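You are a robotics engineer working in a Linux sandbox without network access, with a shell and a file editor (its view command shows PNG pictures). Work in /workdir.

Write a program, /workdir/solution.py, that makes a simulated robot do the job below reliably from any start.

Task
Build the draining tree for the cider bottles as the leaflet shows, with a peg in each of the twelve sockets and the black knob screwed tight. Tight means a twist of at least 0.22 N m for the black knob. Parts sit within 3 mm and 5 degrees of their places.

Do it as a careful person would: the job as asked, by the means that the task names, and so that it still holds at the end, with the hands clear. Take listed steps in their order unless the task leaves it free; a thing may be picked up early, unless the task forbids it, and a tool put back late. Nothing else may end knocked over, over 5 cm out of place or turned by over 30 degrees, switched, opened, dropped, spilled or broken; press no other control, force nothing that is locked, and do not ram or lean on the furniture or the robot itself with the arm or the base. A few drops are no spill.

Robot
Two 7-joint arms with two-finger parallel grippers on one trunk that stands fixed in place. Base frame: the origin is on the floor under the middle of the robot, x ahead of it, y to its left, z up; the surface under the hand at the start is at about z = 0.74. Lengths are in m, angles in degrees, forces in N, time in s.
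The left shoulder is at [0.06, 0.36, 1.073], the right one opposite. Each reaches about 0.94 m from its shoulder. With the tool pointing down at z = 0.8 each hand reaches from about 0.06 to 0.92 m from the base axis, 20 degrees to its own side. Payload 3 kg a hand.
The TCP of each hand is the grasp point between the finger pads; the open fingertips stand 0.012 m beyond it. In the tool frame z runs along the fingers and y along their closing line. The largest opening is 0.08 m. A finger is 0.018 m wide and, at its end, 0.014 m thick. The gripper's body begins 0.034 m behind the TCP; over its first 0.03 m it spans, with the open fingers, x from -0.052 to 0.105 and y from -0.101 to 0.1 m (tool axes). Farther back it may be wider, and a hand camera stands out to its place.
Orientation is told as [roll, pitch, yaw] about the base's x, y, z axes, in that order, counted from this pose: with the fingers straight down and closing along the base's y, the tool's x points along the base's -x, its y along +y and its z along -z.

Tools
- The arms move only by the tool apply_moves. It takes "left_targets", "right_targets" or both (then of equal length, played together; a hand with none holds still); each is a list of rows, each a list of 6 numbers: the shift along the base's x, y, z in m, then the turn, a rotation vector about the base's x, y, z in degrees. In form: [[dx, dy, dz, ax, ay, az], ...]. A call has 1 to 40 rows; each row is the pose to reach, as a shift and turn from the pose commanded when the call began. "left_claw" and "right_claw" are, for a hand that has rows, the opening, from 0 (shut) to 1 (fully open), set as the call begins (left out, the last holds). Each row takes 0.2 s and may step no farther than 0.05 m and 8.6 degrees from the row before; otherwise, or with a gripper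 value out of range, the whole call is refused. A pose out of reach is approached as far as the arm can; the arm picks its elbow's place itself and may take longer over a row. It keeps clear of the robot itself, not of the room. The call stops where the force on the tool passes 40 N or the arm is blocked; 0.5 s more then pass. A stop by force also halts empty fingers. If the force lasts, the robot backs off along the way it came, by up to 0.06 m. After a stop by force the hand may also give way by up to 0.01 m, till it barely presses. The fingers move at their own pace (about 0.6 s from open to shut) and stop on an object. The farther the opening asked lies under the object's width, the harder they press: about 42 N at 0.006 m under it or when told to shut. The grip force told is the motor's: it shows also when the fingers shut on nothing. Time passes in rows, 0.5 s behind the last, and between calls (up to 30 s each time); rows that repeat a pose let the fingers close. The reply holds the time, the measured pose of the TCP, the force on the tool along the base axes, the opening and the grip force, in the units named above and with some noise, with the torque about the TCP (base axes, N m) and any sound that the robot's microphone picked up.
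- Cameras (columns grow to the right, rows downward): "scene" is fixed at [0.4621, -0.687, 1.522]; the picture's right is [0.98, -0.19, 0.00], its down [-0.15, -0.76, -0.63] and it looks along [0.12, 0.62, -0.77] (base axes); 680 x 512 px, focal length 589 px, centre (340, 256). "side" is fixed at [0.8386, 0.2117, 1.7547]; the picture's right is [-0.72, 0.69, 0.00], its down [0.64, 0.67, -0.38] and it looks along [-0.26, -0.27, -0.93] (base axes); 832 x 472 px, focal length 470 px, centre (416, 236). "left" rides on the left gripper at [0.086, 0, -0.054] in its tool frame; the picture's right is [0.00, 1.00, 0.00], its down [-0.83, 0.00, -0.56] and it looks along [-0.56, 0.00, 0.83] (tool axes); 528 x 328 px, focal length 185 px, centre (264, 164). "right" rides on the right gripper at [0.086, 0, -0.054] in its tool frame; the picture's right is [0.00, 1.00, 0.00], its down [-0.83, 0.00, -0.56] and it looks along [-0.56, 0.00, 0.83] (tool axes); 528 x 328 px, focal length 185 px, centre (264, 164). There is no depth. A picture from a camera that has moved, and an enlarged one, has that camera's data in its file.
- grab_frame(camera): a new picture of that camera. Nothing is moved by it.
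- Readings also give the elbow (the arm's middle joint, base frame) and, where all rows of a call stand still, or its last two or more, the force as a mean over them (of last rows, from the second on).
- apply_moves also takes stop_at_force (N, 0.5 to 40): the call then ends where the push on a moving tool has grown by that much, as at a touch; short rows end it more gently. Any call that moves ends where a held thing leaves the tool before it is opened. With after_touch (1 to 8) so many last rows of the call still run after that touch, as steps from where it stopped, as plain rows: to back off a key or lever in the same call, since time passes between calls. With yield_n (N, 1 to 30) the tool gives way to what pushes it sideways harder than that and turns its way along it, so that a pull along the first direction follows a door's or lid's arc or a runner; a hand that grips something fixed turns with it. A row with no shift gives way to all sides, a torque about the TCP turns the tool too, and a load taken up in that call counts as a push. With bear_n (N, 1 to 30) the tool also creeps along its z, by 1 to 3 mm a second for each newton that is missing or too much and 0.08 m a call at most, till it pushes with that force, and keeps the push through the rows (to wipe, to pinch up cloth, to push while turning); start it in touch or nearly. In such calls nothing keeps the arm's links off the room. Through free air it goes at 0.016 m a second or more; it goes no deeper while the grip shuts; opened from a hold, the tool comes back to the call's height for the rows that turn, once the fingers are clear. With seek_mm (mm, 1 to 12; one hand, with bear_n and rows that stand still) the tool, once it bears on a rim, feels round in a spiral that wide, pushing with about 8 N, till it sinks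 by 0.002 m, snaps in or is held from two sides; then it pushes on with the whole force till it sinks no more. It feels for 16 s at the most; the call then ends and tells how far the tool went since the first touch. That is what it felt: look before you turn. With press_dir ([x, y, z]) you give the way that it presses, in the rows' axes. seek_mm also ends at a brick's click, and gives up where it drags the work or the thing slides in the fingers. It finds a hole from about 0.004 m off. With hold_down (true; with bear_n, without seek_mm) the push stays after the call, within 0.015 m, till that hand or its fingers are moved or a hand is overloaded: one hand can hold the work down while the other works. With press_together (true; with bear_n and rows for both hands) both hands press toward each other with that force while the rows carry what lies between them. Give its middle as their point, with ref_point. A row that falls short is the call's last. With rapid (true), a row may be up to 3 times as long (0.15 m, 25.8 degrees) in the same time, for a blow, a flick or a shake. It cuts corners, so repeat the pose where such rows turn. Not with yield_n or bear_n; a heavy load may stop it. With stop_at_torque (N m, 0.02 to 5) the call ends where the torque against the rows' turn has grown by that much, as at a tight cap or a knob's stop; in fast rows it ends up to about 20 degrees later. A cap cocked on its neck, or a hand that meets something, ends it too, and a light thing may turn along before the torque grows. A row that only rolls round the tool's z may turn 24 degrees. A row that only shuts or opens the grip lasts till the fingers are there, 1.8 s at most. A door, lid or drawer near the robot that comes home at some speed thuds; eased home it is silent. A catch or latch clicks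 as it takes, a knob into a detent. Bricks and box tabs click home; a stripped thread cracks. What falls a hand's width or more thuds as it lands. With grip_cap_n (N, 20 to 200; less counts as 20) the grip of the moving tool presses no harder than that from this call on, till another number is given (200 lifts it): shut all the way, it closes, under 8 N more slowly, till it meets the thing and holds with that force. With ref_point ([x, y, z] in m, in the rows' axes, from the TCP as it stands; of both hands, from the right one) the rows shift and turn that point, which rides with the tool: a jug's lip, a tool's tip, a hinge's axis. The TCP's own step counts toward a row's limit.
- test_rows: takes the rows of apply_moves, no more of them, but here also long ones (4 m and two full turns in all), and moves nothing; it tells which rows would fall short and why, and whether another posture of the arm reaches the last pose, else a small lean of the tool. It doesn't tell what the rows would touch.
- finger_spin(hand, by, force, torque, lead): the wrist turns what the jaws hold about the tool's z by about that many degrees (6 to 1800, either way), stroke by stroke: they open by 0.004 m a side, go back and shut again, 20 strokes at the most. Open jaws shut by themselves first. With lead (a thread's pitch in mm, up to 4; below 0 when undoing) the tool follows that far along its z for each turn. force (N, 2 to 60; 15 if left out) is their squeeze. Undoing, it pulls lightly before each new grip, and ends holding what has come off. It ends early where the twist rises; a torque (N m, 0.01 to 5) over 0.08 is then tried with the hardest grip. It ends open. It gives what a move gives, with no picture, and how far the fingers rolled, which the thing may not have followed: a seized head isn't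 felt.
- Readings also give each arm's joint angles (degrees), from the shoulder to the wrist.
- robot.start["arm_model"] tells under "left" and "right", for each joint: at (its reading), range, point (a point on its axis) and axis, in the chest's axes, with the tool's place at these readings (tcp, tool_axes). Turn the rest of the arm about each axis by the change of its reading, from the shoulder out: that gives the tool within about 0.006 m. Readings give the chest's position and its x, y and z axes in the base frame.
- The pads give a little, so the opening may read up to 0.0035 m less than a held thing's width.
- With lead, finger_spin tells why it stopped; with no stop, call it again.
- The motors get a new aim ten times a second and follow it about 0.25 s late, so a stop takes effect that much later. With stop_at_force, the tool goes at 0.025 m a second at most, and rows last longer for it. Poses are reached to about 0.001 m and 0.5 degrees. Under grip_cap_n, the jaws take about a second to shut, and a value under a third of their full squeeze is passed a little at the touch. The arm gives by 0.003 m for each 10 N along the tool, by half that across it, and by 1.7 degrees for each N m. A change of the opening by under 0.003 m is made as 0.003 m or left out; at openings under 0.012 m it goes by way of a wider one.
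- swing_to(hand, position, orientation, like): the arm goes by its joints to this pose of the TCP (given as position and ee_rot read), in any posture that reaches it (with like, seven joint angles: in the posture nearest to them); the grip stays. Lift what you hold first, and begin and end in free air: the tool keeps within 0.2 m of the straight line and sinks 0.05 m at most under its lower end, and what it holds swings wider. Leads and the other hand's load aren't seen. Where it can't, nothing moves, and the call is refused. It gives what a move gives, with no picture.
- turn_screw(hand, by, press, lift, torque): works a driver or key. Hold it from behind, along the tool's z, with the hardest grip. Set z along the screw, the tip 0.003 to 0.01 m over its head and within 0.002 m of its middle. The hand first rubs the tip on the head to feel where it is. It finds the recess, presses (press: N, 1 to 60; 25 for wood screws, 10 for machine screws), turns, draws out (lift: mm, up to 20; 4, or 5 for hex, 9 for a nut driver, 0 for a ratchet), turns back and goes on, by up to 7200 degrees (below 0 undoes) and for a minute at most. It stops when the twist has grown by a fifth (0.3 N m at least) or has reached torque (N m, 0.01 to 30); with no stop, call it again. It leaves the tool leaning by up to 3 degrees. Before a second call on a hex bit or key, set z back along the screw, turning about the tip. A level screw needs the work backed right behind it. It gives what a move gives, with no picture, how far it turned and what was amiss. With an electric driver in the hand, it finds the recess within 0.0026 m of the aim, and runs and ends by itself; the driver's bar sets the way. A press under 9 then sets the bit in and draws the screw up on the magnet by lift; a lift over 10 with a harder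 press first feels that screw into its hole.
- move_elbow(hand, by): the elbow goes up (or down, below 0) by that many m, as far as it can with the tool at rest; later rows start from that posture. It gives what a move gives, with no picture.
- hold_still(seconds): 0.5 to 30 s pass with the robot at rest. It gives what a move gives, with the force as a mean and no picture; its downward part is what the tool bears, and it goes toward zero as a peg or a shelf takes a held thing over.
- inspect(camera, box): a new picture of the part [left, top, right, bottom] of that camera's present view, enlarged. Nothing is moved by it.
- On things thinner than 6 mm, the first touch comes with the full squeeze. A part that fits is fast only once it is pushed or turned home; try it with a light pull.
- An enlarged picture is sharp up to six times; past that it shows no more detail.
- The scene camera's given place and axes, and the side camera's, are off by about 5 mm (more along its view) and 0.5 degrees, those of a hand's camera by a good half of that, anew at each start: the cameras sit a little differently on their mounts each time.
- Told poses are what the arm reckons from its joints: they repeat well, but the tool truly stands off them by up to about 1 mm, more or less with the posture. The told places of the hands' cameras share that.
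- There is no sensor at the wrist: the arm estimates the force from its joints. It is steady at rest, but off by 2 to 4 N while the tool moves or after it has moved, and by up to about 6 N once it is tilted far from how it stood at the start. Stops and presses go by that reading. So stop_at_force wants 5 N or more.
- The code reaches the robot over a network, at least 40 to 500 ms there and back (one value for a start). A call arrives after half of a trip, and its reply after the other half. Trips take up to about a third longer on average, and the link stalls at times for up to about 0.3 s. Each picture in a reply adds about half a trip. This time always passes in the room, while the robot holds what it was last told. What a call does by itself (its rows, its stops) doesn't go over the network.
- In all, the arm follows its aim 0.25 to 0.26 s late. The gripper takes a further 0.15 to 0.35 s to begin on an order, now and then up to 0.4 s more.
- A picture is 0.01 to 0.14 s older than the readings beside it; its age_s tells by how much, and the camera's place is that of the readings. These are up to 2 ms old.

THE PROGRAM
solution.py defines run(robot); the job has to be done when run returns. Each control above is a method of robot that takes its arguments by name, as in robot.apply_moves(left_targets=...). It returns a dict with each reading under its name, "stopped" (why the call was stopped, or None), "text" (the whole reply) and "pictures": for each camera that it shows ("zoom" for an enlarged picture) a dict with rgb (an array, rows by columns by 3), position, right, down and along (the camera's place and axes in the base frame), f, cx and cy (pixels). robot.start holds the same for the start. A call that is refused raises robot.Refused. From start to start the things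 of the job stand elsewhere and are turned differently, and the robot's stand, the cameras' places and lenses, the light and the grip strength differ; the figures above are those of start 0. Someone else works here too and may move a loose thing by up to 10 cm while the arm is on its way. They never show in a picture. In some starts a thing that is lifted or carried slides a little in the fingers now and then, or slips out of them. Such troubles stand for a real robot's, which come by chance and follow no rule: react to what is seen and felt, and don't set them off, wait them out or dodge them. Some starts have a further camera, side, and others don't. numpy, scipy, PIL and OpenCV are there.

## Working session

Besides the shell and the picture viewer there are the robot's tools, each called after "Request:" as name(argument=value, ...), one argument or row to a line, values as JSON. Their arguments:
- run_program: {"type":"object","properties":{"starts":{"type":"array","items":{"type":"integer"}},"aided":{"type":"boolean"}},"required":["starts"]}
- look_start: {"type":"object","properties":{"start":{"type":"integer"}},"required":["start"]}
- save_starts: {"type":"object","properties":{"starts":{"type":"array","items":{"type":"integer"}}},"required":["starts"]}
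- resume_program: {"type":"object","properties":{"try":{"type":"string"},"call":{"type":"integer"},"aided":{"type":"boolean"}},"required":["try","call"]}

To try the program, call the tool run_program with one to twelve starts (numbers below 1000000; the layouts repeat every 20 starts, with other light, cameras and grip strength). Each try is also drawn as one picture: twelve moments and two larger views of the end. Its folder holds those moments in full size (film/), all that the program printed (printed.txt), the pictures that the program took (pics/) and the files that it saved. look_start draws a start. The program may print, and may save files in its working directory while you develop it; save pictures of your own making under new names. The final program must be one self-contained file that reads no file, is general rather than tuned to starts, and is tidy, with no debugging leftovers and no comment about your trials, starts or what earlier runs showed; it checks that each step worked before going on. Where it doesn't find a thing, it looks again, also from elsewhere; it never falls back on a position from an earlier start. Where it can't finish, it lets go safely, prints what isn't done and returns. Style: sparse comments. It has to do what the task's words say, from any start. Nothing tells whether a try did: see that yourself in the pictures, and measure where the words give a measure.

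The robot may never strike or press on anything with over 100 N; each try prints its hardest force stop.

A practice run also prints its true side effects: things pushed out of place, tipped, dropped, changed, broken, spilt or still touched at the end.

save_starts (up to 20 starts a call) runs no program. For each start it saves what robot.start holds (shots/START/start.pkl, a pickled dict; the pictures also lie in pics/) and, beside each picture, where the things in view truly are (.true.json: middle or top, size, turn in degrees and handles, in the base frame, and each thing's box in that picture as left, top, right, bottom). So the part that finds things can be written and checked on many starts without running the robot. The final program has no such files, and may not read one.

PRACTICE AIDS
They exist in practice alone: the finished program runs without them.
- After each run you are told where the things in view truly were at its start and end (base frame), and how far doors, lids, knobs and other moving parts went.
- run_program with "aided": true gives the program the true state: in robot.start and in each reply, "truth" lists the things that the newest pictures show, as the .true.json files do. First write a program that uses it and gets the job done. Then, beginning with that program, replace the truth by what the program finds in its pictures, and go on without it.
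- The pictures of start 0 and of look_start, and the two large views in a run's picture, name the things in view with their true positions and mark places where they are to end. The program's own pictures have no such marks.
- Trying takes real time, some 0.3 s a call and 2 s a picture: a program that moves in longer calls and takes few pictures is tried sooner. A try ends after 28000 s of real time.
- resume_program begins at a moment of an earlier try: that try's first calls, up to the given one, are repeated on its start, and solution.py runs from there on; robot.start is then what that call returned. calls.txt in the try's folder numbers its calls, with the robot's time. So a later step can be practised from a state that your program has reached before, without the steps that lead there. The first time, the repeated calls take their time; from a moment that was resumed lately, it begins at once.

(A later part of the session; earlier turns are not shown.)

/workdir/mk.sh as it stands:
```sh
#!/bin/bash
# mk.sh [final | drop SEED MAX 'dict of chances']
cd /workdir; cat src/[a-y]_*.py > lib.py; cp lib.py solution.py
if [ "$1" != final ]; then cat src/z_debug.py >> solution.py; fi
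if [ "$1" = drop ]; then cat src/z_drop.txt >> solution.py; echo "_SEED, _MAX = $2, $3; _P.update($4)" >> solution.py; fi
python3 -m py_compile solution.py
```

```bash
cd /workdir && export OMP_NUM_THREADS=1 OPENBLAS_NUM_THREADS=1 && cat t16.py && ./mk.sh drop 2 3 "dict(hub=0.3,spacer=0.5,washer=0.5,knob=0.7,peg=0.1)" && sed -n 1,200p mock.py | head -150
```

```text
from feas import *
import collections,time
def scenario(seed,kind,lean,where):
    rng=np.random.default_rng(seed); job=layout(int(rng.integers(10))); S=job.scene; goal=None
    def seat(k,yaw=0):
        h=BOSS_TOP+sum(HEIGHTS[t.kind] for t in S.stack); return Seat(S.dish,rise(h)@spin(yaw-yaw_of(S.dish.T)),ROD_TOP-h,0.018,60*(k=='hub'))
    tier=rng.integers(2); n=int(rng.integers(6)); order=[0,5,1,4,2,3]
    for k in ['hub','peg','spacer','hub2','washer','knob','peg2']:
        if k==kind+('2' if tier and kind in('hub','peg') else ''):
            if kind=='peg': fill(job,hub,order[:n]); goal=sock(hub,order[n])
            else: goal=seat(kind,30*(k=='hub'))
            break
        if k=='peg': fill(job,hub,range(6))
        else:
            t=put(job,k.rstrip('2'),30*(k=='hub'))
            if k[:3]=='hub': hub=t
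    part=S.loose(kind)[0]; part.base=None; others=[t for t in S.things if t is not part]; tree=cKDTree(np.vstack([t.points for t in others]))
    for _ in range(20000):
        r=rng.uniform(0.02,0.08) if where=='dish' else rng.uniform(0.12,0.33); a=rng.uniform(0,6.3); p=S.dish.T[:3,3]+[r*np.cos(a),r*np.sin(a),0.0078*(where=='dish')]
        part.T=pose(p)@spin(rng.uniform(0,360))@lying(kind,lean,30); P=part.points
        if p[0]>S.bounds[0][0]+0.05 and p[0]<0.88 and (P[:,2]-part.shape.balls[:,3]-floor_under(P,others)).min()>-0.0005 and (tree.query(P)[0]-part.shape.balls[:,3]).min()>0.003 and (where!='dish' or norm((P-S.dish.T[:3,3])[P[:,2]<0.772,:2]).min()>0.02):
            part.askew=True; return job,part,goal
    return None,None,None
if __name__=='__main__':
  for spec in sys.argv[2:]:
    kind,lean,where=spec.split(':'); C=collections.Counter(); bad=[]; t=time.time()
    for seed in range(int(sys.argv[1])):
        job,part,goal=scenario(seed,kind,float(lean),where)
        if not job: continue
        i,p=first(job,part,goal)
        if not p: bad.append(seed)
        elif p.cost>12: i=f'{i}!'
        C[i]+=1
    print(spec,dict(C),bad,f'{time.time()-t:.0f}s',flush=True)
import sys,os,pickle,importlib.util,numpy as np
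import lib as L
from lib import *
COL=dict(hub=(130,35,30),spacer=(40,55,90),washer=(200,170,70),knob=(45,46,48),peg=(185,150,115),dish=(205,200,182),rod=(130,128,120),block=(145,120,92),leaflet=(180,172,155))
_r=lambda k:0.106*np.array([np.cos(k*np.pi/24),np.sin(k*np.pi/24),0])+[0,0,0.019]
DISHR=Shape(None,upright((0.0,0.0078,0.1))+[(_r(k),_r(k+1),0.003) for k in range(48)]); DISHR=Shape(None,upright((0.0,0.0078,0.1),(0.021,0.022,0.1088)))
class Refused(Exception): pass
class Mock:
    Refused=Refused
    def __init__(s,n,events=None):
        s.start=pickle.load(open(f'/workdir/shots/{n}/start.pkl','rb')); lay=pickle.load(open(f'/workdir/lay/{n}.pkl','rb')); s.near=lay['near']
        s.th=[]; s.t=0; s.rng=np.random.default_rng(n); s.events=events; s.worst=1; s.nspin=0; s.picks=0
        for k,T in lay['things']:
            t=Thing(k,T); s.th.append(t)
            if k=='dish': s.dish=t; s.th.append(Thing('rod',T,t))
            if k=='block': s.th+=[Thing('peg',T@H,t) for H in HOLES]
        s.ch={h:Chain(s.start,h) for h in HANDS}; s.q={h:np.array(s.start[h+'_joint angles'],float) for h in HANDS}
        s.gap={h:0.08 for h in HANDS}; s.held={h:None for h in HANDS}; s.hold={}
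        s.mount={h:pose(MOUNT[:3,3]+s.rng.normal(0,0.002,3),rot(s.rng.normal(0,0.17,3))@MOUNT[:3,:3]) for h in HANDS}
    def T(s,h): return s.ch[h].forward(s.q[h][None])[0][0]
    def reply(s,stopped=None,**k):
        r=dict(stopped=stopped,text='',time_s=s.t,**k)
        for h in HANDS:
            T=s.T(h); r[h+'_position']=T[:3,3].round(4).tolist(); r[h+'_ee_rot']=Rotation.from_matrix(T[:3,:3]@DOWNWARD).as_euler('xyz',degrees=True).round(1).tolist()
            r[h+'_joint angles']=s.q[h].round(1).tolist(); r[h+'_finger_gap']=s.gap[h]; r[h+'_ft_force']=[0,0,0]
        return r
    def setq(s,h,q):
        s.q[h]=q
        if s.held[h]: s.held[h].T=s.T(h)@s.hold[h]
    def watch(s,h,qs,what):
        f=Room([t for t in s.th if t is not s.held[h]],s.near+0.72).space(s.ch[h],np.array(qs),s.gap[h]).min()
        if f<-0.0015: print(f'  mock: {h} touches something in {what} at t={s.t:.0f}: {f*1000:.1f}',[(t.kind,(t.middle*1000).round(),(Room([t]).space(s.ch[h],np.array(qs),s.gap[h])*1000).round()[::3]) for t in s.th if t is not s.held[h] and Room([t]).space(s.ch[h],np.array(qs),s.gap[h]).min()<-0.0015])
    def stack_top(s,p): return TABLE+BOSS_TOP+sum(HEIGHTS[t.kind] for t in s.th if t.kind in HEIGHTS and t.base is s.dish and t is not p)
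    def sunk(s,p):
        if p.kind=='peg':
            for hub in [t for t in s.th if t.kind=='hub' and t.base is s.dish]:
                for S in SOCKETS:
                    for e in(0,0.11):
                        x=apply(inv(hub.T@S),apply(p.T,[0,0,e]))
                        if norm(x[:2])<0.007 and -0.04<x[2]<0: return (-x[2]-(0.03 if norm(x[:2])<0.0025 else 0)),hub
        elif norm((p.T-s.dish.T)[:2,3])<0.012:
            z=min(p.T[2,3],apply(p.T,[0,0,HEIGHTS[p.kind]])[2]); off=norm((p.T-s.dish.T)[:2,3])
            return (TABLE+ROD_TOP if off>0.003 else TABLE+SHOULDER if off>0.0015 and p.kind!='knob' else s.stack_top(p)+0.008*(p.kind=='knob'))-z,s.dish
        return TABLE-p.points[:,2].min()-0.0005,None
    def fall(s,p):
        others=[t for t in s.th if t is not p]; B=p.shape.balls; air=(p.points[:,2]-B[:,3]-floor_under(p.points,others)).min()
        if air<0.006:
            if air>-0.003: p.T=rise(-air)@p.T
            return
        tree=cKDTree(np.vstack([t.points for t in others])); c=p.middle; rng=s.rng
        for k in range(5000):
            lean=rng.choice(dict(hub=[65,126,0],spacer=[90,90,0],washer=[0],knob=[70,180,0],peg=[90])[p.kind]); xy=c[:2]+rng.normal(0,0.04+k*2e-5,2)
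            z=floor_under(np.array([[*xy,0]]),others)[0]; p.T=pose([*xy,z])@spin(rng.uniform(0,360))@lying(p.kind,lean,30); P=p.points
            f=floor_under(P,others)
            if np.ptp(f)<0.002 and z<0.75 and (tree.query(P)[0]-B[:,3]).min()>0.004 and s.near+0.05<xy[0]<0.8: print(f'  mock: {p.kind} lies L{lean} at',(p.middle*1000).round()); return
    def apply_moves(s,stop_at_force=None,**k):
        h='left' if 'left_targets' in k else 'right'; rows=np.array(k[h+'_targets'],float); assert len(rows)<=40
        d=np.diff(np.vstack([np.zeros(6),rows]),axis=0); assert norm(d[:,:3]).max()<=0.05
        if h+'_claw' in k:
            g=k[h+'_claw']*0.08; p=s.held[h]
            if p and g>s.gap[h]:
                s.held[h]=None; _,p.base=s.sunk(p)
                if p.base is s.dish: p.T=pose([*s.dish.T[:2,3],s.stack_top(p)])@spin(yaw_of(p.T))
                elif p.base is None: s.fall(p)
            elif not p:
                for t in s.th:
                    if t.kind=='hub' and g<0.052<s.gap[h] and s.gap[h]<0.064:
                        x=apply(inv(s.T(h)),t.points); m=(np.abs(x[:,0])<0.009)&(np.abs(x[:,1])<s.gap[h]/2)&(np.abs(x[:,2]-0.003)<0.009)
                        if m.any() and np.ptp(x[m,1])>0.04: s.held[h]=t; s.hold[h]=inv(s.T(h))@t.T; t.base=None; g=np.ptp(x[m,1])-0.001; break
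                    if t.kind in GRASPS and g<GRASPS[t.kind].width<s.gap[h]:
                        x=apply(inv(s.T(h)),apply(t.T,np.outer(np.linspace(0,HEIGHTS.get(t.kind,0.11),40),UP)))
                        m=(np.abs(x[:,0])<0.009)&(np.abs(x[:,1])<s.gap[h]/2)&(np.abs(x[:,2]-0.003)<0.009)
                        if m.any(): s.held[h]=t; s.hold[h]=pose([0,-x[m,1].mean(),0])@inv(s.T(h))@t.T; t.base=None; g=GRASPS[t.kind].width-0.001; s.picks+=1; break
            else: g=s.gap[h]
            s.gap[h]=g
        T0=s.T(h); qs=[s.q[h]]; prev=np.zeros(6)
        for r in rows:
            for f in np.linspace(0,1,(int(norm((r-prev)[:3])/0.001) if stop_at_force and s.held[h] else 0)+2)[1:]:
                x=prev+(r-prev)*f; q,ok=s.ch[h].solve(pose(T0[:3,3]+x[:3],rot(x[3:])@T0[:3,:3])[None],s.q[h][None],5)
                b=s.sunk(s.held[h])[0] if s.held[h] else 0
                old=s.q[h]; s.setq(h,q[0])
                if s.held[h] and s.sunk(s.held[h])[0]>max(b,0.0005)+1e-4: s.setq(h,old); s.watch(h,qs,'rows'); return s.reply('force')
            if not ok[0]: print('  mock: row out of reach',s.t)
            prev=r; qs.append(s.q[h]); s.t+=0.2
        s.watch(h,qs,'rows'); s.t+=0.5
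        if s.events: s.events(s,h,'rows')
        return s.reply()
    def swing_to(s,hand,position,orientation,like):
        s.watch(hand,joint_line(s.q[hand],np.array(like)),'swing'); s.t+=1+np.abs(s.q[hand]-like).max()/50; s.setq(hand,np.array(like))
        if s.events: s.events(s,hand,'swing')
        return s.reply()
    def finger_spin(s,hand,**k):
        s.nspin+=1; s.t+=60; s.apply_moves(**{hand+'_targets':[[0]*6],hand+'_claw':0.7})
        return s.reply('the twist at the wrist rose to the torque asked for' if s.nspin>2 else None)
    def render(s,h,box):
        z=528/(box[2]-box[0]); P=dict(rgb=np.zeros((328,528,3)),f=185.1*z,cx=(264-box[0])*z,cy=(164-box[1])*z)
        T=s.T(h); v=View(P,T@s.mount[h]); uv=np.stack(np.meshgrid(np.arange(528)+.5,np.arange(328)+.5),-1).reshape(-1,2); R=v.ray(uv)
        g=v.ground(uv,TABLE); dist=norm(g-v.eye); on=(g[:,0]>s.near)&(g[:,0]<s.near+0.72)&(g[:,1]>-0.6)&(g[:,1]<0.7)
        im=np.where(on[:,None],[85.,105,118],[150.,135,110]); y=s.gap[h]/2
        B=[(t.shape,t.T,COL[t.kind]) for t in s.th if t.kind!='dish']+[(DISHR,s.dish.T,COL['dish'])]+[(Shape(None,boxes=mirrored([((-.0087,y,-.00605),(.0087,y+.00817,.009)),((.008,y,-.00605),(.00871,y+.00933,.009))])),T,(50,50,50)),
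           (Shape(None,boxes=mirrored([((-.0086,y+.00817,-.036),(.0086,y+.014,.009))])+[((-.02,-.1,-.11),(.02,.1,-.034))],spacing=0.05),T,(210,210,210))]
        for sh,Tb,c in B:
            e=apply(inv(Tb),v.eye); r=R@Tb[:3,:3]; i=np.flatnonzero(norm(np.cross(r,sh.middle-e))<sh.radius)
            if len(i):
                d=sh.hits(e,r[i]); m=(d<dist[i])&(d>0)
                if sh is DISHR:
                    inner=norm((e+r[i]*np.where(m,d,0)[:,None])[:,:2])<0.1; d=np.where(m&inner,(0.0078-e[2])/r[i][:,2],d); m=(d<dist[i])&(d>0)
                dist[i[m]]=d[m]; im[i[m]]=c
        P['rgb']=np.clip(cv2.GaussianBlur(im.reshape(328,528,3),(0,0),0.8)+s.rng.normal(0,2,(328,528,3)),0,255).astype(np.uint8); return P
    def grab_frame(s,camera): return s.reply(pictures={camera:s.render(camera,[0,0,528,328])})
    def inspect(s,camera,box): return s.reply(pictures={'zoom':s.render(camera,box)})
    def verdict(s):
        on=[t for t in s.th if t.base is s.dish and t.kind!='rod']; on.sort(key=lambda t:t.T[2,3]); hubs=[t for t in on if t.kind=='hub']
        return ' '.join(t.kind for t in on)+f" pegs {[sum(t.base is h for t in s.th) for h in hubs]} stagger {wrap(yaw_of(hubs[-1].T)-yaw_of(hubs[0].T)-30,60) if hubs else 0:.1f} t={s.t:.0f}"
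def go(n,events=None,tag=''):
    d=f'/workdir/mk/{n}{tag}'; os.system(f'rm -rf {d}'); os.makedirs(d); os.chdir(d)
    sp=importlib.util.spec_from_file_location('sol','/workdir/solution.py'); m=importlib.util.module_from_spec(sp); sp.loader.exec_module(m)
    r=Mock(n,events); m.run(r); print(n,tag,r.verdict(),open('log.txt').read().split('\n')[-2]); os.system("grep -h 'CRASH\\|TROUBLE' log.txt | cut -c1-220 | head -5")
if __name__=='__main__':
    for n in sys.argv[1:]: go(int(n))
```

```bash
cd /workdir && export OMP_NUM_THREADS=1 OPENBLAS_NUM_THREADS=1 && (timeout 3000 python3 t16.py 20 washer:0:dish spacer:0:dish spacer:90:dish knob:0:dish knob:70:dish knob:180:dish knob:180:table peg:90:dish peg:90:table > t16.out 2>&1 &) ; timeout 560 python3 mock.py 2 3 2>&1 | cut -c1-200 | tail -30
```

```text
[166|176] bring: TROUBLE the spacer has slipped out of the fingers
[209|221] bring: TROUBLE the hub has slipped out of the fingers
[355|360] bring: TROUBLE the knob has slipped out of the fingers
[31|39] bring: TROUBLE the hub has slipped out of the fingers
[196|209] bring: TROUBLE the spacer has slipped out of the fingers
[222|234] bring: TROUBLE the spacer can't be brought to its place in this grip
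[289|293] bring: TROUBLE the hub has slipped out of the fingers
  mock: spacer lies L0 at [651. 133. 762.]
the spacer has slipped out of the fingers; trying again
  mock: hub lies L126 at [688. 148. 770.]
the hub has slipped out of the fingers; trying again
  mock: knob lies L180 at [ 679. -279.  757.]
the knob has slipped out of the fingers; trying again
2  hub spacer hub washer knob pegs [6, 6] stagger -0.0 t=758 [758|592] real 210 cpu 208
  mock: hub lies L0 at [525. 164. 781.]
the hub has slipped out of the fingers; trying again
  mock: spacer lies L90 at [705. 339. 753.]
the spacer has slipped out of the fingers; trying again
  mock: left touches something in rows at t=228: -1.6 [('leaflet', array([802.,  93., 872.]), array([-2.])), ('dish', array([562., 132., 762.]), array([-2.])), ('rod', array([562., 132., 871.]), array
  mock: left touches something in rows at t=229: -1.6 [('leaflet', array([802.,  93., 872.]), array([-2.])), ('dish', array([562., 132., 762.]), array([-2.])), ('rod', array([562., 132., 871.]), array
  mock: hub lies L65 at [ 489. -265.  776.]
the hub has slipped out of the fingers; trying again
3  hub spacer hub washer knob pegs [6, 6] stagger -0.3 t=646 [646|479] real 152 cpu 358
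```

```bash
cd /workdir && grep -E 'DROP|\] recover|plan ASKEW|TROUBLE|REFUSED|NONE|set_down|SLID|MOVED|CRASH' mk/3/log.txt | cut -c1-170 | head -30; echo; grep -E 'DROP knob' -A200 mk/2/log.txt | grep -E 'DROP|\] recover|plan |TROUBLE|REFUSED|NONE|set_down|SLID|MOVED|CRASH' | cut -c1-170 | head -14; cat t16.out
```

```text
[29|37] DROP hub at [ 584.8  205.6 1037.9] lean 4
[31|39] bring: TROUBLE the hub has slipped out of the fingers
[58|62] recover hub found L0 at[524.5 164.4 780.8] cpu 13.5
[58|62] plan ASKEW hub to dish left cost 8.55 tilt 55 lean 55 h 58 w 26 at[524.5 164.4 747.8] q[   8.   12.    2.  139.   84.   52. -144.] cpu 5.0
[194|207] DROP spacer at [691.6 307.4 890. ] lean 0
[196|209] bring: TROUBLE the spacer has slipped out of the fingers
[214|226] recover spacer found L90 at[704.8 339.3 753. ] cpu 4.8
[214|226] plan NONE to dish cpu 0.4
[214|226] plan NONE to table0 cpu 0.4
[214|226] plan NONE to table90 cpu 0.4
[214|226] plan ASKEW spacer to - left cost 3.52 tilt 77 lean 15 h 35 w 37 at[721.7 354.2 753. ] q[   3.   24.   -1.  119.   -8.   22. -160.] cpu 6.8
[222|234] bring: TROUBLE the spacer can't be brought to its place in this grip
[229|242] set_down  cpu 2.5
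[246|255] recover spacer found L90 at[576.3 -81.6 753. ] cpu 5.6
[246|255] plan ASKEW spacer to dish left cost 5.34 tilt 60 lean 30 h 35 w 26 at[595.4 -69.8 753. ] q[ 47.  33.  -1. 101. -41.  47. -73.] cpu 5.0
[286|291] DROP hub at [ 542. -308.  890.] lean 0
[289|293] bring: TROUBLE the hub has slipped out of the fingers
[310|311] recover hub found L65 at[ 488.6 -264.8  776.4] cpu 13.4
[310|311] plan ASKEW hub to dish right cost 2.53 tilt 60 lean 5 h 58 w 26 at[ 514.8 -279.4  762.5] q[ 12.  -2.   2. 154.  -9.  24.  51.] cpu 2.4

[352|358] DROP knob at [ 644.  -347.1  953.7] lean 0
[355|360] bring: TROUBLE the knob has slipped out of the fingers
[369|375] recover knob found L180 at[ 679.6 -279.2  757. ] cpu 7.4
[369|375] plan NONE to dish cpu 1.0
[369|375] plan NONE to table0 cpu 0.8
[369|375] plan NONE to table70 cpu 0.8
[369|375] plan ASKEW knob to table105 right cost 4.72 tilt 135 lean 45 h 16 w 39 at[ 679.5 -279.2  774. ] q[-5. 40.  2. 89. 36. 81. 42.] cpu 1.3
[401|406] recover knob found L105 at[518.  248.  762.6] cpu 7.0
[401|406] plan NONE to dish cpu 2.6
[401|406] plan NONE to table0 cpu 2.5
[401|406] plan ASKEW knob to table70 left cost 2.90 tilt 105 lean 0 h 26 w 39 at[509.8 233.8 767.1] q[  11.    6.    1.  142.    0.   32. -108.] cpu 2.8
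[435|437] recover knob found L70 at[505.9 -84.1 757.5] cpu 7.0
[435|437] plan NONE to dish cpu 3.5
[435|437] plan ASKEW knob to table0 left cost 5.48 tilt 60 lean 10 h 25 w 39 at[494.6 -95.3 751.6] q[  36.   27.    7.  109.    9.   45. -100.] cpu 2.8
washer:0:dish {'none': 16, 0: 3, 'pinch': 1} [0, 1, 2, 3, 4, 5, 6, 7, 8, 9, 11, 13, 15, 17, 18, 19] 188s
spacer:0:dish {0: 17, 'none': 3} [6, 7, 11] 96s
```

```bash
cd /workdir && ./mk.sh && cat lg.sh
```

```text
#!/bin/bash
# condensed log: anomalies only
for d in "$@"; do echo "== $d"; grep -v 'grip gap\|\] plan \|\] survey\|bring last \|finger_spin  \[\|rose to the torque\|apply_moves stopped in row [0-9]* ([a-z]* hand): the force on the tool changed\|feed left -\?[0-3]\.' $d/log.txt | awk '!/fit#/ || /share 0\.[0-4]/' | sed 's/  */ /g' | cut -c1-${W:-170}; done
```

Request:
run_program(
  starts=[44,45,46,47,48,49,50,51,52,53],
)

```text
start 44: the program ran to its end; ended at 872 s after 385 calls; force stops 0; side effects: none; picture: runs/026_start44/film.png
truly, at the start (base frame, m): enamel drip dish middle [0.591, 0.009, 0.856], turned 117.0 degrees; six-socket hub middle [0.714, 0.313, 0.773], turned 34.0 degrees; tree peg middle [0.541, 0.357, 0.799], turned -119.0 degrees; tree peg middle [0.518, 0.315, 0.799], turned -119.0 degrees; tree peg middle [0.495, 0.272, 0.799], turned -119.0 degrees; tree peg middle [0.583, 0.334, 0.799], turned -119.0 degrees; tree peg middle [0.56, 0.292, 0.799], turned -119.0 degrees; tree peg middle [0.537, 0.249, 0.799], turned -119.0 degrees; six-socket hub middle [0.65, -0.35, 0.773], turned 133.0 degrees; tree peg middle [0.497, -0.219, 0.799], turned -103.0 degrees; tree peg middle [0.486, -0.266, 0.799], turned -103.0 degrees; tree peg middle [0.475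, -0.312, 0.799], turned -103.0 degrees; tree peg middle [0.544, -0.23, 0.799], turned -103.0 degrees; tree peg middle [0.533, -0.276, 0.799], turned -103.0 degrees; tree peg middle [0.522, -0.323, 0.799], turned -103.0 degrees; blue spacer middle [0.346, 0.2, 0.762], turned 34.0 degrees
truly, at the end (base frame, m): enamel drip dish middle [0.591, 0.009, 0.856], turned 117.0 degrees; six-socket hub middle [0.592, 0.009, 0.803], turned 29.0 degrees; tree peg middle [0.618, 0.054, 0.935], turned -78.0 degrees; tree peg middle [0.638, 0.034, 0.824], turned -109.0 degrees; tree peg middle [0.546, -0.016, 0.824], turned 177.0 degrees; tree peg middle [0.539, 0.01, 0.935], turned 158.0 degrees; tree peg middle [0.547, 0.036, 0.824], turned 77.0 degrees; tree peg middle [0.643, 0.008, 0.935], turned -130.0 degrees; six-socket hub middle [0.591, 0.009, 0.914], turned 178.0 degrees; tree peg middle [0.566, 0.055, 0.935], turned -23.0 degrees; tree peg middle [0.564, -0.035, 0.935], turned -72.0 degrees; tree peg middle [0.593, 0.061, 0.824], turned -4.0 degrees; tree peg middle [0.59, -0.044, 0.824], turned -134.0 degrees; tree peg middle [0.616, -0.037, 0.935], turned -102.0 degrees; tree peg middle [0.636, -0.019, 0.824], turned -140.0 degrees; blue spacer middle [0.592, 0.009, 0.858], turned -11.0 degrees

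start 45: the program ran to its end; ended at 701 s after 362 calls; force stops 1, the hardest at 40 N; side effects: none; picture: runs/026_start45/film.png
truly, at the start (base frame, m): enamel drip dish middle [0.456, 0.111, 0.856], turned -150.0 degrees; six-socket hub middle [0.706, 0.115, 0.773], turned -120.0 degrees; tree peg middle [0.452, 0.424, 0.799], turned -97.0 degrees; tree peg middle [0.446, 0.376, 0.799], turned -97.0 degrees; tree peg middle [0.44, 0.328, 0.799], turned -97.0 degrees; tree peg middle [0.499, 0.418, 0.799], turned -97.0 degrees; tree peg middle [0.494, 0.37, 0.799], turned -97.0 degrees; tree peg middle [0.488, 0.323, 0.799], turned -97.0 degrees; six-socket hub middle [0.604, -0.128, 0.773], turned 15.0 degrees; tree peg middle [0.415, -0.096, 0.799], turned -103.0 degrees; tree peg middle [0.405, -0.143, 0.799], turned -103.0 degrees; tree peg middle [0.394, -0.189, 0.799], turned -103.0 degrees; tree peg middle [0.462, -0.107, 0.799], turned -103.0 degrees; tree peg middle [0.451, -0.153, 0.799], turned -103.0 degrees; tree peg middle [0.441, -0.2, 0.799], turned -103.0 degrees; blue spacer middle [0.557, 0.305, 0.762], turned -151.0 degrees
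truly, at the end (base frame, m): enamel drip dish middle [0.456, 0.111, 0.856], turned -150.0 degrees; six-socket hub middle [0.456, 0.111, 0.803], turned -147.0 degrees; tree peg middle [0.403, 0.11, 0.935], turned 23.0 degrees; tree peg middle [0.428, 0.155, 0.935], turned -123.0 degrees; tree peg middle [0.508, 0.113, 0.935], turned -102.0 degrees; tree peg middle [0.503, 0.086, 0.824], turned -115.0 degrees; tree peg middle [0.459, 0.058, 0.824], turned -159.0 degrees; tree peg middle [0.412, 0.082, 0.824], turned 125.0 degrees; six-socket hub middle [0.456, 0.111, 0.914], turned 2.0 degrees; tree peg middle [0.501, 0.139, 0.824], turned -55.0 degrees; tree peg middle [0.48, 0.158, 0.935], turned -52.0 degrees; tree peg middle [0.432, 0.065, 0.935], turned -142.0 degrees; tree peg middle [0.483, 0.067, 0.935], turned -123.0 degrees; tree peg middle [0.41, 0.135, 0.824], turned -39.0 degrees; tree peg middle [0.453, 0.163, 0.824], turned 44.0 degrees; blue spacer middle [0.456, 0.111, 0.858], turned -165.0 degrees
the arm didn't get where it was sent; trying again

start 46: the program ran to its end; ended at 608 s after 338 calls; force stops 0; side effects: none; picture: runs/026_start46/film.png
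truly, at the start (base frame, m): enamel drip dish middle [0.401, 0.078, 0.856], turned -91.0 degrees; six-socket hub middle [0.55, 0.385, 0.773], turned 43.0 degrees; tree peg middle [0.393, 0.433, 0.799], turned -101.0 degrees; tree peg middle [0.384, 0.386, 0.799], turned -101.0 degrees; tree peg middle [0.374, 0.338, 0.799], turned -101.0 degrees; tree peg middle [0.44, 0.423, 0.799], turned -101.0 degrees; tree peg middle [0.431, 0.376, 0.799], turned -101.0 degrees; tree peg middle [0.421, 0.329, 0.799], turned -101.0 degrees; six-socket hub middle [0.608, -0.001, 0.773], turned -71.0 degrees; tree peg middle [0.358, -0.095, 0.799], turned -93.0 degrees; tree peg middle [0.356, -0.143, 0.799], turned -93.0 degrees; tree peg middle [0.353, -0.191, 0.799], turned -93.0 degrees; tree peg middle [0.406, -0.097, 0.799], turned -93.0 degrees; tree peg middle [0.404, -0.145, 0.799], turned -93.0 degrees; tree peg middle [0.401, -0.193, 0.799], turned -93.0 degrees; blue spacer middle [0.374, 0.233, 0.762], turned -134.0 degrees
truly, at the end (base frame, m): enamel drip dish middle [0.401, 0.078, 0.856], turned -91.0 degrees; six-socket hub middle [0.401, 0.078, 0.914], turned 6.0 degrees; tree peg middle [0.348, 0.072, 0.935], turned -107.0 degrees; tree peg middle [0.359, 0.048, 0.824], turned 27.0 degrees; tree peg middle [0.444, 0.108, 0.824], turned -148.0 degrees; tree peg middle [0.379, 0.03, 0.935], turned 171.0 degrees; tree peg middle [0.37, 0.12, 0.935], turned -55.0 degrees; tree peg middle [0.449, 0.056, 0.824], turned 174.0 degrees; six-socket hub middle [0.402, 0.078, 0.803], turned -24.0 degrees; tree peg middle [0.453, 0.083, 0.935], turned -6.0 degrees; tree peg middle [0.422, 0.125, 0.935], turned -17.0 degrees; tree peg middle [0.431, 0.035, 0.935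], turned -34.0 degrees; tree peg middle [0.396, 0.13, 0.824], turned -130.0 degrees; tree peg middle [0.407, 0.026, 0.824], turned -88.0 degrees; tree peg middle [0.354, 0.1, 0.824], turned -114.0 degrees; blue spacer middle [0.401, 0.078, 0.858], turned -179.0 degrees

start 47: the program ran to its end; ended at 713 s after 405 calls; force stops 0; side effects: none; picture: runs/026_start47/film.png
truly, at the start (base frame, m): enamel drip dish middle [0.536, -0.038, 0.856], turned -68.0 degrees; six-socket hub middle [0.328, 0.173, 0.773], turned 84.0 degrees; tree peg middle [0.41, 0.255, 0.799], turned -90.0 degrees; tree peg middle [0.411, 0.207, 0.799], turned -90.0 degrees; tree peg middle [0.411, 0.159, 0.799], turned -90.0 degrees; tree peg middle [0.458, 0.255, 0.799], turned -90.0 degrees; tree peg middle [0.459, 0.207, 0.799], turned -90.0 degrees; tree peg middle [0.459, 0.159, 0.799], turned -90.0 degrees; six-socket hub middle [0.559, -0.302, 0.773], turned 51.0 degrees; tree peg middle [0.391, -0.227, 0.799], turned -84.0 degrees; tree peg middle [0.396, -0.275, 0.799], turned -84.0 degrees; tree peg middle [0.402, -0.322, 0.799], turned -84.0 degrees; tree peg middle [0.439, -0.222, 0.799], turned -84.0 degrees; tree peg middle [0.444, -0.269, 0.799], turned -84.0 degrees; tree peg middle [0.449, -0.317, 0.799], turned -84.0 degrees; blue spacer middle [0.647, 0.153, 0.762], turned 173.0 degrees
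truly, at the end (base frame, m): enamel drip dish middle [0.536, -0.038, 0.856], turned -68.0 degrees; six-socket hub middle [0.535, -0.038, 0.914], turned 69.0 degrees; tree peg middle [0.488, -0.018, 0.824], turned -18.0 degrees; tree peg middle [0.502, 0.003, 0.935], turned -103.0 degrees; tree peg middle [0.517, -0.087, 0.935], turned -95.0 degrees; tree peg middle [0.484, -0.046, 0.935], turned 33.0 degrees; tree peg middle [0.577, -0.004, 0.824], turned -33.0 degrees; tree peg middle [0.529, 0.015, 0.824], turned -94.0 degrees; six-socket hub middle [0.536, -0.037, 0.803], turned 39.0 degrees; tree peg middle [0.587, -0.029, 0.935], turned -67.0 degrees; tree peg middle [0.568, -0.078, 0.935], turned -87.0 degrees; tree peg middle [0.554, 0.011, 0.935], turned -31.0 degrees; tree peg middle [0.585, -0.056, 0.824], turned -123.0 degrees; tree peg middle [0.544, -0.089, 0.824], turned -171.0 degrees; tree peg middle [0.496, -0.07, 0.824], turned -75.0 degrees; blue spacer middle [0.536, -0.038, 0.858], turned 160.0 degrees
the peg has missed its place; trying again

start 48: the program ran to its end; ended at 740 s after 341 calls; force stops 0; side effects: none; picture: runs/026_start48/film.png
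truly, at the start (base frame, m): enamel drip dish middle [0.54, 0.088, 0.856], turned -96.0 degrees; six-socket hub middle [0.735, 0.121, 0.773], turned -39.0 degrees; tree peg middle [0.42, 0.402, 0.799], turned -57.0 degrees; tree peg middle [0.447, 0.362, 0.799], turned -57.0 degrees; tree peg middle [0.473, 0.322, 0.799], turned -57.0 degrees; tree peg middle [0.461, 0.428, 0.799], turned -57.0 degrees; tree peg middle [0.487, 0.388, 0.799], turned -57.0 degrees; tree peg middle [0.513, 0.348, 0.799], turned -57.0 degrees; six-socket hub middle [0.662, -0.162, 0.773], turned 65.0 degrees; tree peg middle [0.466, -0.115, 0.799], turned -58.0 degrees; tree peg middle [0.492, -0.155, 0.799], turned -58.0 degrees; tree peg middle [0.517, -0.196, 0.799], turned -58.0 degrees; tree peg middle [0.507, -0.089, 0.799], turned -58.0 degrees; tree peg middle [0.533, -0.13, 0.799], turned -58.0 degrees; tree peg middle [0.558, -0.171, 0.799], turned -58.0 degrees; blue spacer middle [0.591, 0.297, 0.762], turned 45.0 degrees
truly, at the end (base frame, m): enamel drip dish middle [0.54, 0.088, 0.856], turned -96.0 degrees; six-socket hub middle [0.541, 0.088, 0.803], turned -27.0 degrees; tree peg middle [0.488, 0.085, 0.935], turned -89.0 degrees; tree peg middle [0.512, 0.132, 0.935], turned -19.0 degrees; tree peg middle [0.592, 0.091, 0.935], turned -50.0 degrees; tree peg middle [0.516, 0.041, 0.935], turned -101.0 degrees; tree peg middle [0.497, 0.059, 0.824], turned -135.0 degrees; tree peg middle [0.587, 0.064, 0.824], turned -11.0 degrees; six-socket hub middle [0.54, 0.088, 0.914], turned 63.0 degrees; tree peg middle [0.564, 0.135, 0.935], turned 10.0 degrees; tree peg middle [0.494, 0.112, 0.824], turned -11.0 degrees; tree peg middle [0.538, 0.14, 0.824], turned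 24.0 degrees; tree peg middle [0.569, 0.044, 0.935], turned -28.0 degrees; tree peg middle [0.543, 0.035, 0.824], turned -37.0 degrees; tree peg middle [0.585, 0.116, 0.824], turned -9.0 degrees; blue spacer middle [0.54, 0.088, 0.858], turned 29.0 degrees

start 49: the program ran to its end; ended at 663 s after 345 calls; force stops 0; side effects: none; picture: runs/026_start49/film.png
truly, at the start (base frame, m): enamel drip dish middle [0.469, 0.108, 0.856], turned -3.0 degrees; six-socket hub middle [0.718, 0.279, 0.773], turned 106.0 degrees; tree peg middle [0.448, 0.369, 0.799], turned -62.0 degrees; tree peg middle [0.47, 0.327, 0.799], turned -62.0 degrees; tree peg middle [0.493, 0.285, 0.799], turned -62.0 degrees; tree peg middle [0.49, 0.392, 0.799], turned -62.0 degrees; tree peg middle [0.513, 0.349, 0.799], turned -62.0 degrees; tree peg middle [0.535, 0.307, 0.799], turned -62.0 degrees; six-socket hub middle [0.703, 0.132, 0.773], turned -69.0 degrees; tree peg middle [0.435, -0.076, 0.799], turned -72.0 degrees; tree peg middle [0.45, -0.122, 0.799], turned -72.0 degrees; tree peg middle [0.465, -0.167, 0.799], turned -72.0 degrees; tree peg middle [0.48, -0.061, 0.799], turned -72.0 degrees; tree peg middle [0.495, -0.107, 0.799], turned -72.0 degrees; tree peg middle [0.511, -0.152, 0.799], turned -72.0 degrees; blue spacer middle [0.555, 0.495, 0.762], turned 1.0 degrees
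truly, at the end (base frame, m): enamel drip dish middle [0.469, 0.108, 0.856], turned -3.0 degrees; six-socket hub middle [0.469, 0.108, 0.914], turned 123.0 degrees; tree peg middle [0.417, 0.105, 0.935], turned 48.0 degrees; tree peg middle [0.446, 0.062, 0.935], turned -173.0 degrees; tree peg middle [0.517, 0.084, 0.824], turned -134.0 degrees; tree peg middle [0.522, 0.111, 0.935], turned -86.0 degrees; tree peg middle [0.513, 0.136, 0.824], turned -54.0 degrees; tree peg middle [0.426, 0.078, 0.824], turned -166.0 degrees; six-socket hub middle [0.47, 0.107, 0.803], turned -26.0 degrees; tree peg middle [0.493, 0.155, 0.935], turned -41.0 degrees; tree peg middle [0.44, 0.152, 0.935], turned -77.0 degrees; tree peg middle [0.466, 0.16, 0.824], turned 6.0 degrees; tree peg middle [0.498, 0.064, 0.935], turned -18.0 degrees; tree peg middle [0.422, 0.13, 0.824], turned 41.0 degrees; tree peg middle [0.473, 0.055, 0.824], turned -103.0 degrees; blue spacer middle [0.469, 0.107, 0.858], turned -14.0 degrees

start 50: the program ran to its end; ended at 614 s after 350 calls; force stops 0; side effects: none; picture: runs/026_start50/film.png
truly, at the start (base frame, m): enamel drip dish middle [0.525, 0.085, 0.856], turned -4.0 degrees; six-socket hub middle [0.724, 0.225, 0.773], turned 88.0 degrees; tree peg middle [0.466, 0.393, 0.799], turned -78.0 degrees; tree peg middle [0.476, 0.346, 0.799], turned -78.0 degrees; tree peg middle [0.487, 0.3, 0.799], turned -78.0 degrees; tree peg middle [0.513, 0.403, 0.799], turned -78.0 degrees; tree peg middle [0.523, 0.357, 0.799], turned -78.0 degrees; tree peg middle [0.533, 0.31, 0.799], turned -78.0 degrees; six-socket hub middle [0.722, -0.193, 0.773], turned -15.0 degrees; tree peg middle [0.438, -0.119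, 0.799], turned -90.0 degrees; tree peg middle [0.438, -0.167, 0.799], turned -90.0 degrees; tree peg middle [0.438, -0.215, 0.799], turned -90.0 degrees; tree peg middle [0.486, -0.119, 0.799], turned -90.0 degrees; tree peg middle [0.486, -0.167, 0.799], turned -90.0 degrees; tree peg middle [0.486, -0.215, 0.799], turned -90.0 degrees; blue spacer middle [0.409, 0.383, 0.762], turned -78.0 degrees
truly, at the end (base frame, m): enamel drip dish middle [0.525, 0.085, 0.856], turned -4.0 degrees; six-socket hub middle [0.526, 0.085, 0.803], turned 28.0 degrees; tree peg middle [0.473, 0.087, 0.935], turned 137.0 degrees; tree peg middle [0.577, 0.082, 0.935], turned -107.0 degrees; tree peg middle [0.479, 0.061, 0.824], turned 32.0 degrees; tree peg middle [0.554, 0.129, 0.935], turned -103.0 degrees; tree peg middle [0.524, 0.033, 0.824], turned -80.0 degrees; tree peg middle [0.572, 0.11, 0.824], turned -64.0 degrees; six-socket hub middle [0.525, 0.085, 0.914], turned 57.0 degrees; tree peg middle [0.549, 0.038, 0.935], turned -61.0 degrees; tree peg middle [0.497, 0.04, 0.935], turned -87.0 degrees; tree peg middle [0.501, 0.131, 0.935], turned 21.0 degrees; tree peg middle [0.57, 0.057, 0.824], turned -35.0 degrees; tree peg middle [0.482, 0.113, 0.824], turned -69.0 degrees; tree peg middle [0.528, 0.137, 0.824], turned 0.0 degrees; blue spacer middle [0.525, 0.085, 0.858], turned -102.0 degrees

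start 51: the program ran to its end; ended at 731 s after 350 calls; force stops 0; side effects: none; picture: runs/026_start51/film.png
truly, at the start (base frame, m): enamel drip dish middle [0.75, 0.007, 0.856], turned 97.0 degrees; six-socket hub middle [0.786, 0.245, 0.773], turned 136.0 degrees; tree peg middle [0.511, 0.293, 0.799], turned -101.0 degrees; tree peg middle [0.501, 0.246, 0.799], turned -101.0 degrees; tree peg middle [0.492, 0.199, 0.799], turned -101.0 degrees; tree peg middle [0.558, 0.284, 0.799], turned -101.0 degrees; tree peg middle [0.548, 0.237, 0.799], turned -101.0 degrees; tree peg middle [0.539, 0.19, 0.799], turned -101.0 degrees; six-socket hub middle [0.822, -0.232, 0.773], turned 135.0 degrees; tree peg middle [0.553, -0.173, 0.799], turned -119.0 degrees; tree peg middle [0.53, -0.215, 0.799], turned -119.0 degrees; tree peg middle [0.507, -0.257, 0.799], turned -119.0 degrees; tree peg middle [0.595, -0.196, 0.799], turned -119.0 degrees; tree peg middle [0.572, -0.238, 0.799], turned -119.0 degrees; tree peg middle [0.549, -0.28, 0.799], turned -119.0 degrees; blue spacer middle [0.579, 0.007, 0.762], turned 50.0 degrees
truly, at the end (base frame, m): enamel drip dish middle [0.75, 0.007, 0.856], turned 97.0 degrees; six-socket hub middle [0.75, 0.006, 0.803], turned 152.0 degrees; tree peg middle [0.795, 0.034, 0.824], turned -81.0 degrees; tree peg middle [0.697, 0.004, 0.935], turned -114.0 degrees; tree peg middle [0.778, -0.038, 0.935], turned -151.0 degrees; tree peg middle [0.749, 0.059, 0.824], turned -100.0 degrees; tree peg middle [0.774, 0.053, 0.935], turned -76.0 degrees; tree peg middle [0.704, 0.031, 0.824], turned -70.0 degrees; six-socket hub middle [0.75, 0.006, 0.914], turned -178.0 degrees; tree peg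 middle [0.726, -0.04, 0.935], turned -139.0 degrees; tree peg middle [0.706, -0.021, 0.824], turned -147.0 degrees; tree peg middle [0.796, -0.019, 0.824], turned -116.0 degrees; tree peg middle [0.722, 0.05, 0.935], turned -16.0 degrees; tree peg middle [0.802, 0.008, 0.935], turned -180.0 degrees; tree peg middle [0.752, -0.046, 0.824], turned -155.0 degrees; blue spacer middle [0.75, 0.007, 0.858], turned 51.0 degrees

start 52: the program ran to its end; ended at 825 s after 361 calls; force stops 0; side effects: none; picture: runs/026_start52/film.png
truly, at the start (base frame, m): enamel drip dish middle [0.668, 0.005, 0.856], turned -77.0 degrees; six-socket hub middle [0.766, 0.224, 0.773], turned -7.0 degrees; tree peg middle [0.568, 0.282, 0.799], turned -90.0 degrees; tree peg middle [0.567, 0.234, 0.799], turned -90.0 degrees; tree peg middle [0.567, 0.186, 0.799], turned -90.0 degrees; tree peg middle [0.616, 0.282, 0.799], turned -90.0 degrees; tree peg middle [0.615, 0.234, 0.799], turned -90.0 degrees; tree peg middle [0.615, 0.186, 0.799], turned -90.0 degrees; six-socket hub middle [0.891, -0.267, 0.773], turned 11.0 degrees; tree peg middle [0.606, -0.176, 0.799], turned -81.0 degrees; tree peg middle [0.614, -0.223, 0.799], turned -81.0 degrees; tree peg middle [0.621, -0.271, 0.799], turned -81.0 degrees; tree peg middle [0.653, -0.168, 0.799], turned -81.0 degrees; tree peg middle [0.661, -0.216, 0.799], turned -81.0 degrees; tree peg middle [0.669, -0.263, 0.799], turned -81.0 degrees; blue spacer middle [0.499, 0.229, 0.762], turned -85.0 degrees
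truly, at the end (base frame, m): enamel drip dish middle [0.75, -0.017, 0.856], turned -77.0 degrees; six-socket hub middle [0.751, -0.017, 0.803], turned -34.0 degrees; tree peg middle [0.798, 0.006, 0.824], turned -87.0 degrees; tree peg middle [0.754, 0.035, 0.824], turned -4.0 degrees; tree peg middle [0.704, -0.041, 0.824], turned -87.0 degrees; tree peg middle [0.78, 0.026, 0.935], turned -70.0 degrees; tree peg middle [0.698, -0.013, 0.935], turned -54.0 degrees; tree peg middle [0.728, 0.03, 0.935], turned -65.0 degrees; six-socket hub middle [0.75, -0.017, 0.914], turned 56.0 degrees; tree peg middle [0.773, -0.065, 0.935], turned -106.0 degrees; tree peg middle [0.748, -0.07, 0.824], turned -142.0 degrees; tree peg middle [0.707, 0.012, 0.824], turned 33.0 degrees; tree peg middle [0.721, -0.06, 0.935], turned -164.0 degrees; tree peg middle [0.802, -0.021, 0.935], turned -144.0 degrees; tree peg middle [0.795, -0.046, 0.824], turned -105.0 degrees; blue spacer middle [0.751, -0.017, 0.858], turned -129.0 degrees

start 53: the program ran to its end; ended at 686 s after 373 calls; force stops 0; side effects: none; picture: runs/026_start53/film.png
truly, at the start (base frame, m): enamel drip dish middle [0.49, 0.119, 0.856], turned -84.0 degrees; six-socket hub middle [0.601, 0.361, 0.773], turned -170.0 degrees; tree peg middle [0.416, 0.472, 0.799], turned -59.0 degrees; tree peg middle [0.441, 0.431, 0.799], turned -59.0 degrees; tree peg middle [0.466, 0.39, 0.799], turned -59.0 degrees; tree peg middle [0.458, 0.497, 0.799], turned -59.0 degrees; tree peg middle [0.482, 0.456, 0.799], turned -59.0 degrees; tree peg middle [0.507, 0.414, 0.799], turned -59.0 degrees; six-socket hub middle [0.329, -0.066, 0.773], turned 179.0 degrees; tree peg middle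 [0.433, -0.077, 0.799], turned -99.0 degrees; tree peg middle [0.426, -0.125, 0.799], turned -99.0 degrees; tree peg middle [0.419, -0.172, 0.799], turned -99.0 degrees; tree peg middle [0.481, -0.085, 0.799], turned -99.0 degrees; tree peg middle [0.473, -0.132, 0.799], turned -99.0 degrees; tree peg middle [0.466, -0.18, 0.799], turned -99.0 degrees; blue spacer middle [0.619, 0.453, 0.762], turned -31.0 degrees
truly, at the end (base frame, m): enamel drip dish middle [0.49, 0.119, 0.856], turned -84.0 degrees; six-socket hub middle [0.491, 0.119, 0.803], turned -148.0 degrees; tree peg middle [0.437, 0.117, 0.935], turned -114.0 degrees; tree peg middle [0.462, 0.163, 0.935], turned -78.0 degrees; tree peg middle [0.514, 0.165, 0.935], turned -15.0 degrees; tree peg middle [0.542, 0.121, 0.935], turned -69.0 degrees; tree peg middle [0.493, 0.067, 0.824], turned -78.0 degrees; tree peg middle [0.536, 0.147, 0.824], turned -35.0 degrees; six-socket hub middle [0.49, 0.119, 0.914], turned -178.0 degrees; tree peg middle [0.465, 0.073, 0.935], turned -160.0 degrees; tree peg middle [0.446, 0.092, 0.824], turned 81.0 degrees; tree peg middle [0.517, 0.074, 0.935], turned -70.0 degrees; tree peg middle [0.537, 0.094, 0.824], turned -35.0 degrees; tree peg middle [0.445, 0.144, 0.824], turned 2.0 degrees; tree peg middle [0.489, 0.172, 0.824], turned 43.0 degrees; blue spacer middle [0.491, 0.119, 0.858], turned -63.0 degrees
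the spacer has slipped out of the fingers; trying again
```

```bash
cd /workdir && cat t16.out; W=200 ./lg.sh runs/026_start{45,47,52,53} | head -90; grep -c 'rose to the torque' runs/026_*/log.txt
```

```text
washer:0:dish {'none': 16, 0: 3, 'pinch': 1} [0, 1, 2, 3, 4, 5, 6, 7, 8, 9, 11, 13, 15, 17, 18, 19] 188s
spacer:0:dish {0: 17, 'none': 3} [6, 7, 11] 96s
spacer:90:dish {'none': 12, 'pinch': 7, 0: 1} [0, 1, 2, 3, 5, 7, 8, 9, 11, 13, 15, 19] 299s
knob:0:dish {1: 8, 'none': 12} [1, 2, 3, 5, 7, 8, 9, 11, 13, 15, 17, 18] 175s
knob:70:dish {'none': 17, 'pinch': 3} [0, 1, 2, 3, 4, 5, 6, 7, 8, 9, 11, 13, 15, 16, 17, 18, 19] 141s
knob:180:dish {'none': 16, 3: 4} [0, 1, 2, 3, 4, 5, 6, 7, 8, 9, 11, 13, 15, 17, 18, 19] 152s
knob:180:table {3: 17, 'pinch': 2, 'none': 1} [4] 71s
== runs/026_start45
[70|44] fit#15 seated hub share 0.00 d[0. 0. 0.] r[0. 0. 0.] at[454. 109.9 770. ] L0
[79|50] thread hub 30.9 cpu 5.8
[102|67] fit#21 seated peg share 0.30 d[ 0.3 -0.1 0. ] r[ 0.3 0.1 -0. ] at[471.4 101.2 779.5] L35
[136|90] fit#28 seated peg share 0.43 d[ 0. -0. 0.] r[-0.1 -0.8 -0. ] at[472.1 119.4 779.6] L34
[246|169] right swing_to stopped (right hand): the force on the tool passed its limit at 40 N (the r p[421.4 115.2 919.2] gap 0.023
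[248|169] pick: TROUBLE the arm didn't get where it was sent
[284|193] thread spacer 33.2 cpu 3.8
[310|209] thread hub 33.0 62.6 cpu 2.9
[337|227] thread washer 33.0 62.6 cpu 1.3
[538|248] thread knob 33.0 62.6 cpu 1.0
[701|362] real 978 cpu 58
== runs/026_start47
[67|44] fit#15 seated hub share 0.00 d[0. 0. 0.] r[0. 0. 0.] at[534.8 -39.9 770. ] L0
[74|50] thread hub 29.8 cpu 5.3
[163|116] SLID peg [ 0.1 -0. 11.5] [ 0.1 0.2 -0. ] n9 0.73 0.73 0.72 0.72 0.81 0.76 0.70 0.74 0.72
[169|121] feed left -11.2 F[-1.7, 1.0, 1.2] cpu 0.0
[170|122] advance: TROUBLE the peg has missed its place
[174|125] SLID peg [ 0.8 -0.1 24.8] [ 0. 0.4 -0. ] n9 0.73 0.72 0.59 0.61 0.62 0.69 0.70 0.75 0.83
[176|127] SLID peg [ 0.1 -0. 3.1] [-0. 0.2 0. ] n9 0.58 0.67 0.61 0.59 0.59 0.65 0.65 0.59 0.66
[180|130] feed left -11.6 F[-0.9, 0.3, 1.7] cpu 0.0
[182|131] bring: TROUBLE the peg can't be brought to its place in this grip
[191|137] feed left -11.2 F[-0.7, 0.2, 2.8] cpu 0.0
[194|140] set_down cpu 1.7
[298|217] thread spacer 38.7 cpu 2.7
[332|238] thread hub 38.2 69.0 cpu 2.5
[366|265] thread washer 38.2 69.0 cpu 1.2
[390|280] SLID knob [-1.1 -0. 5.4] [0. 0.2 0. ] n9 0.50 0.93 0.93 0.43 0.34 0.52 0.34 0.28 0.34
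[565|291] thread knob 38.2 69.0 cpu 1.9
[713|405] real 1006 cpu 57
== runs/026_start52
[41|25] fit#11 measure_rod rod share 0.34 d[-1.9 0.8 0.1] r[0.1 0.2 0. ] at[665.8 4.9 740.1] L0
[51|30] find dish cpu 0.4
[98|51] fit#17 seated hub share 0.00 d[-0. 0. 0.] r[ 0. 0. -0.] at[748.7 -18.7 770. ] L0
[109|57] thread hub 29.6 cpu 6.4
[142|75] fit#22 seated peg share 0.37 d[ 0. 0.1 -0.2] r[-0.5 0.2 0. ] at[762.7 -8.3 779.4] L35
[230|118] fit#33 seated peg share 0.39 d[0.3 0.1 0. ] r[0.4 1.1 0. ] at[751.1 2.4 779.5] L36
[369|197] thread spacer 26.4 cpu 2.5
[399|214] thread hub 26.4 55.7 cpu 2.7
[428|231] thread washer 26.4 55.7 cpu 1.4
[627|251] thread knob 26.4 55.7 cpu 1.2
[825|361] real 1042 cpu 61
== runs/026_start53
[68|44] fit#15 seated hub share 0.00 d[0. 0. 0.] r[0. 0. 0.] at[488.4 116.7 770. ] L0
[77|50] thread hub 29.3 cpu 5.8
[162|114] SLID peg [-0.7 0.1 3.1] [ 0.1 -1.2 0. ] n9 0.78 0.86 0.70 0.72 0.66 0.62 0.60 0.68 0.72
[212|149] REFUSED swing_to it found no way there; nothing moved q [ 34.9 -21.5 -16.3 135.9 -2.8 9.5 0.6] to [ 44.7 13.7 -0.2 133.2 -98.9 7.1 -55.7]
[250|173] left apply_moves stopped in row 4 (left hand): the held thing left the tool; the commanded p p[619.9 452.9 853.9] gap 0.0
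[252|174] pick: TROUBLE the spacer has slipped out of the fingers
[262|185] search spacer 1 cpu 0.5 0.86[618 449 762]L0 0.86[617 450 762]L0 0.85[616 448 762]L0 0.50[618 446 753]L90
[270|189] search spacer 2 cpu 0.9 0.90[619 449 762]L0 0.90[619 449 762]L0 0.89[619 449 762]L0 0.89[619 449 762]L0
[270|189] recover spacer found L0 at[620.4 450.9 762.5] cpu 3.0
[294|206] thread spacer 31.9 cpu 6.9
[318|223] thread hub 32.1 61.8 cpu 2.5
[341|239] thread washer 32.1 61.8 cpu 1.3
[541|263] thread knob 32.1 61.8 cpu 1.6
[560|275] SLID peg [ 0.5 -0. 13.1] [ 0.2 -0.2 0. ] n9 0.75 0.62 0.61 0.62 0.86 0.75 0.75 0.57 0.69
[649|345] SLID peg [-5.1 0. 7. ] [ 0.2 -1.2 0.1] n9 0.83 0.84 0.87 0.92 0.69 0.69 0.71 0.65 0.66
[656|350] feed left -7.8 F[2.4, -2.8, 2.1] cpu 0.0
[686|372] real 910 cpu 55
runs/026_start44/log.txt:1
runs/026_start45/log.txt:1
runs/026_start46/log.txt:1
runs/026_start47/log.txt:1
runs/026_start48/log.txt:1
runs/026_start49/log.txt:1
runs/026_start50/log.txt:1
runs/026_start51/log.txt:1
runs/026_start52/log.txt:1
runs/026_start53/log.txt:1
```

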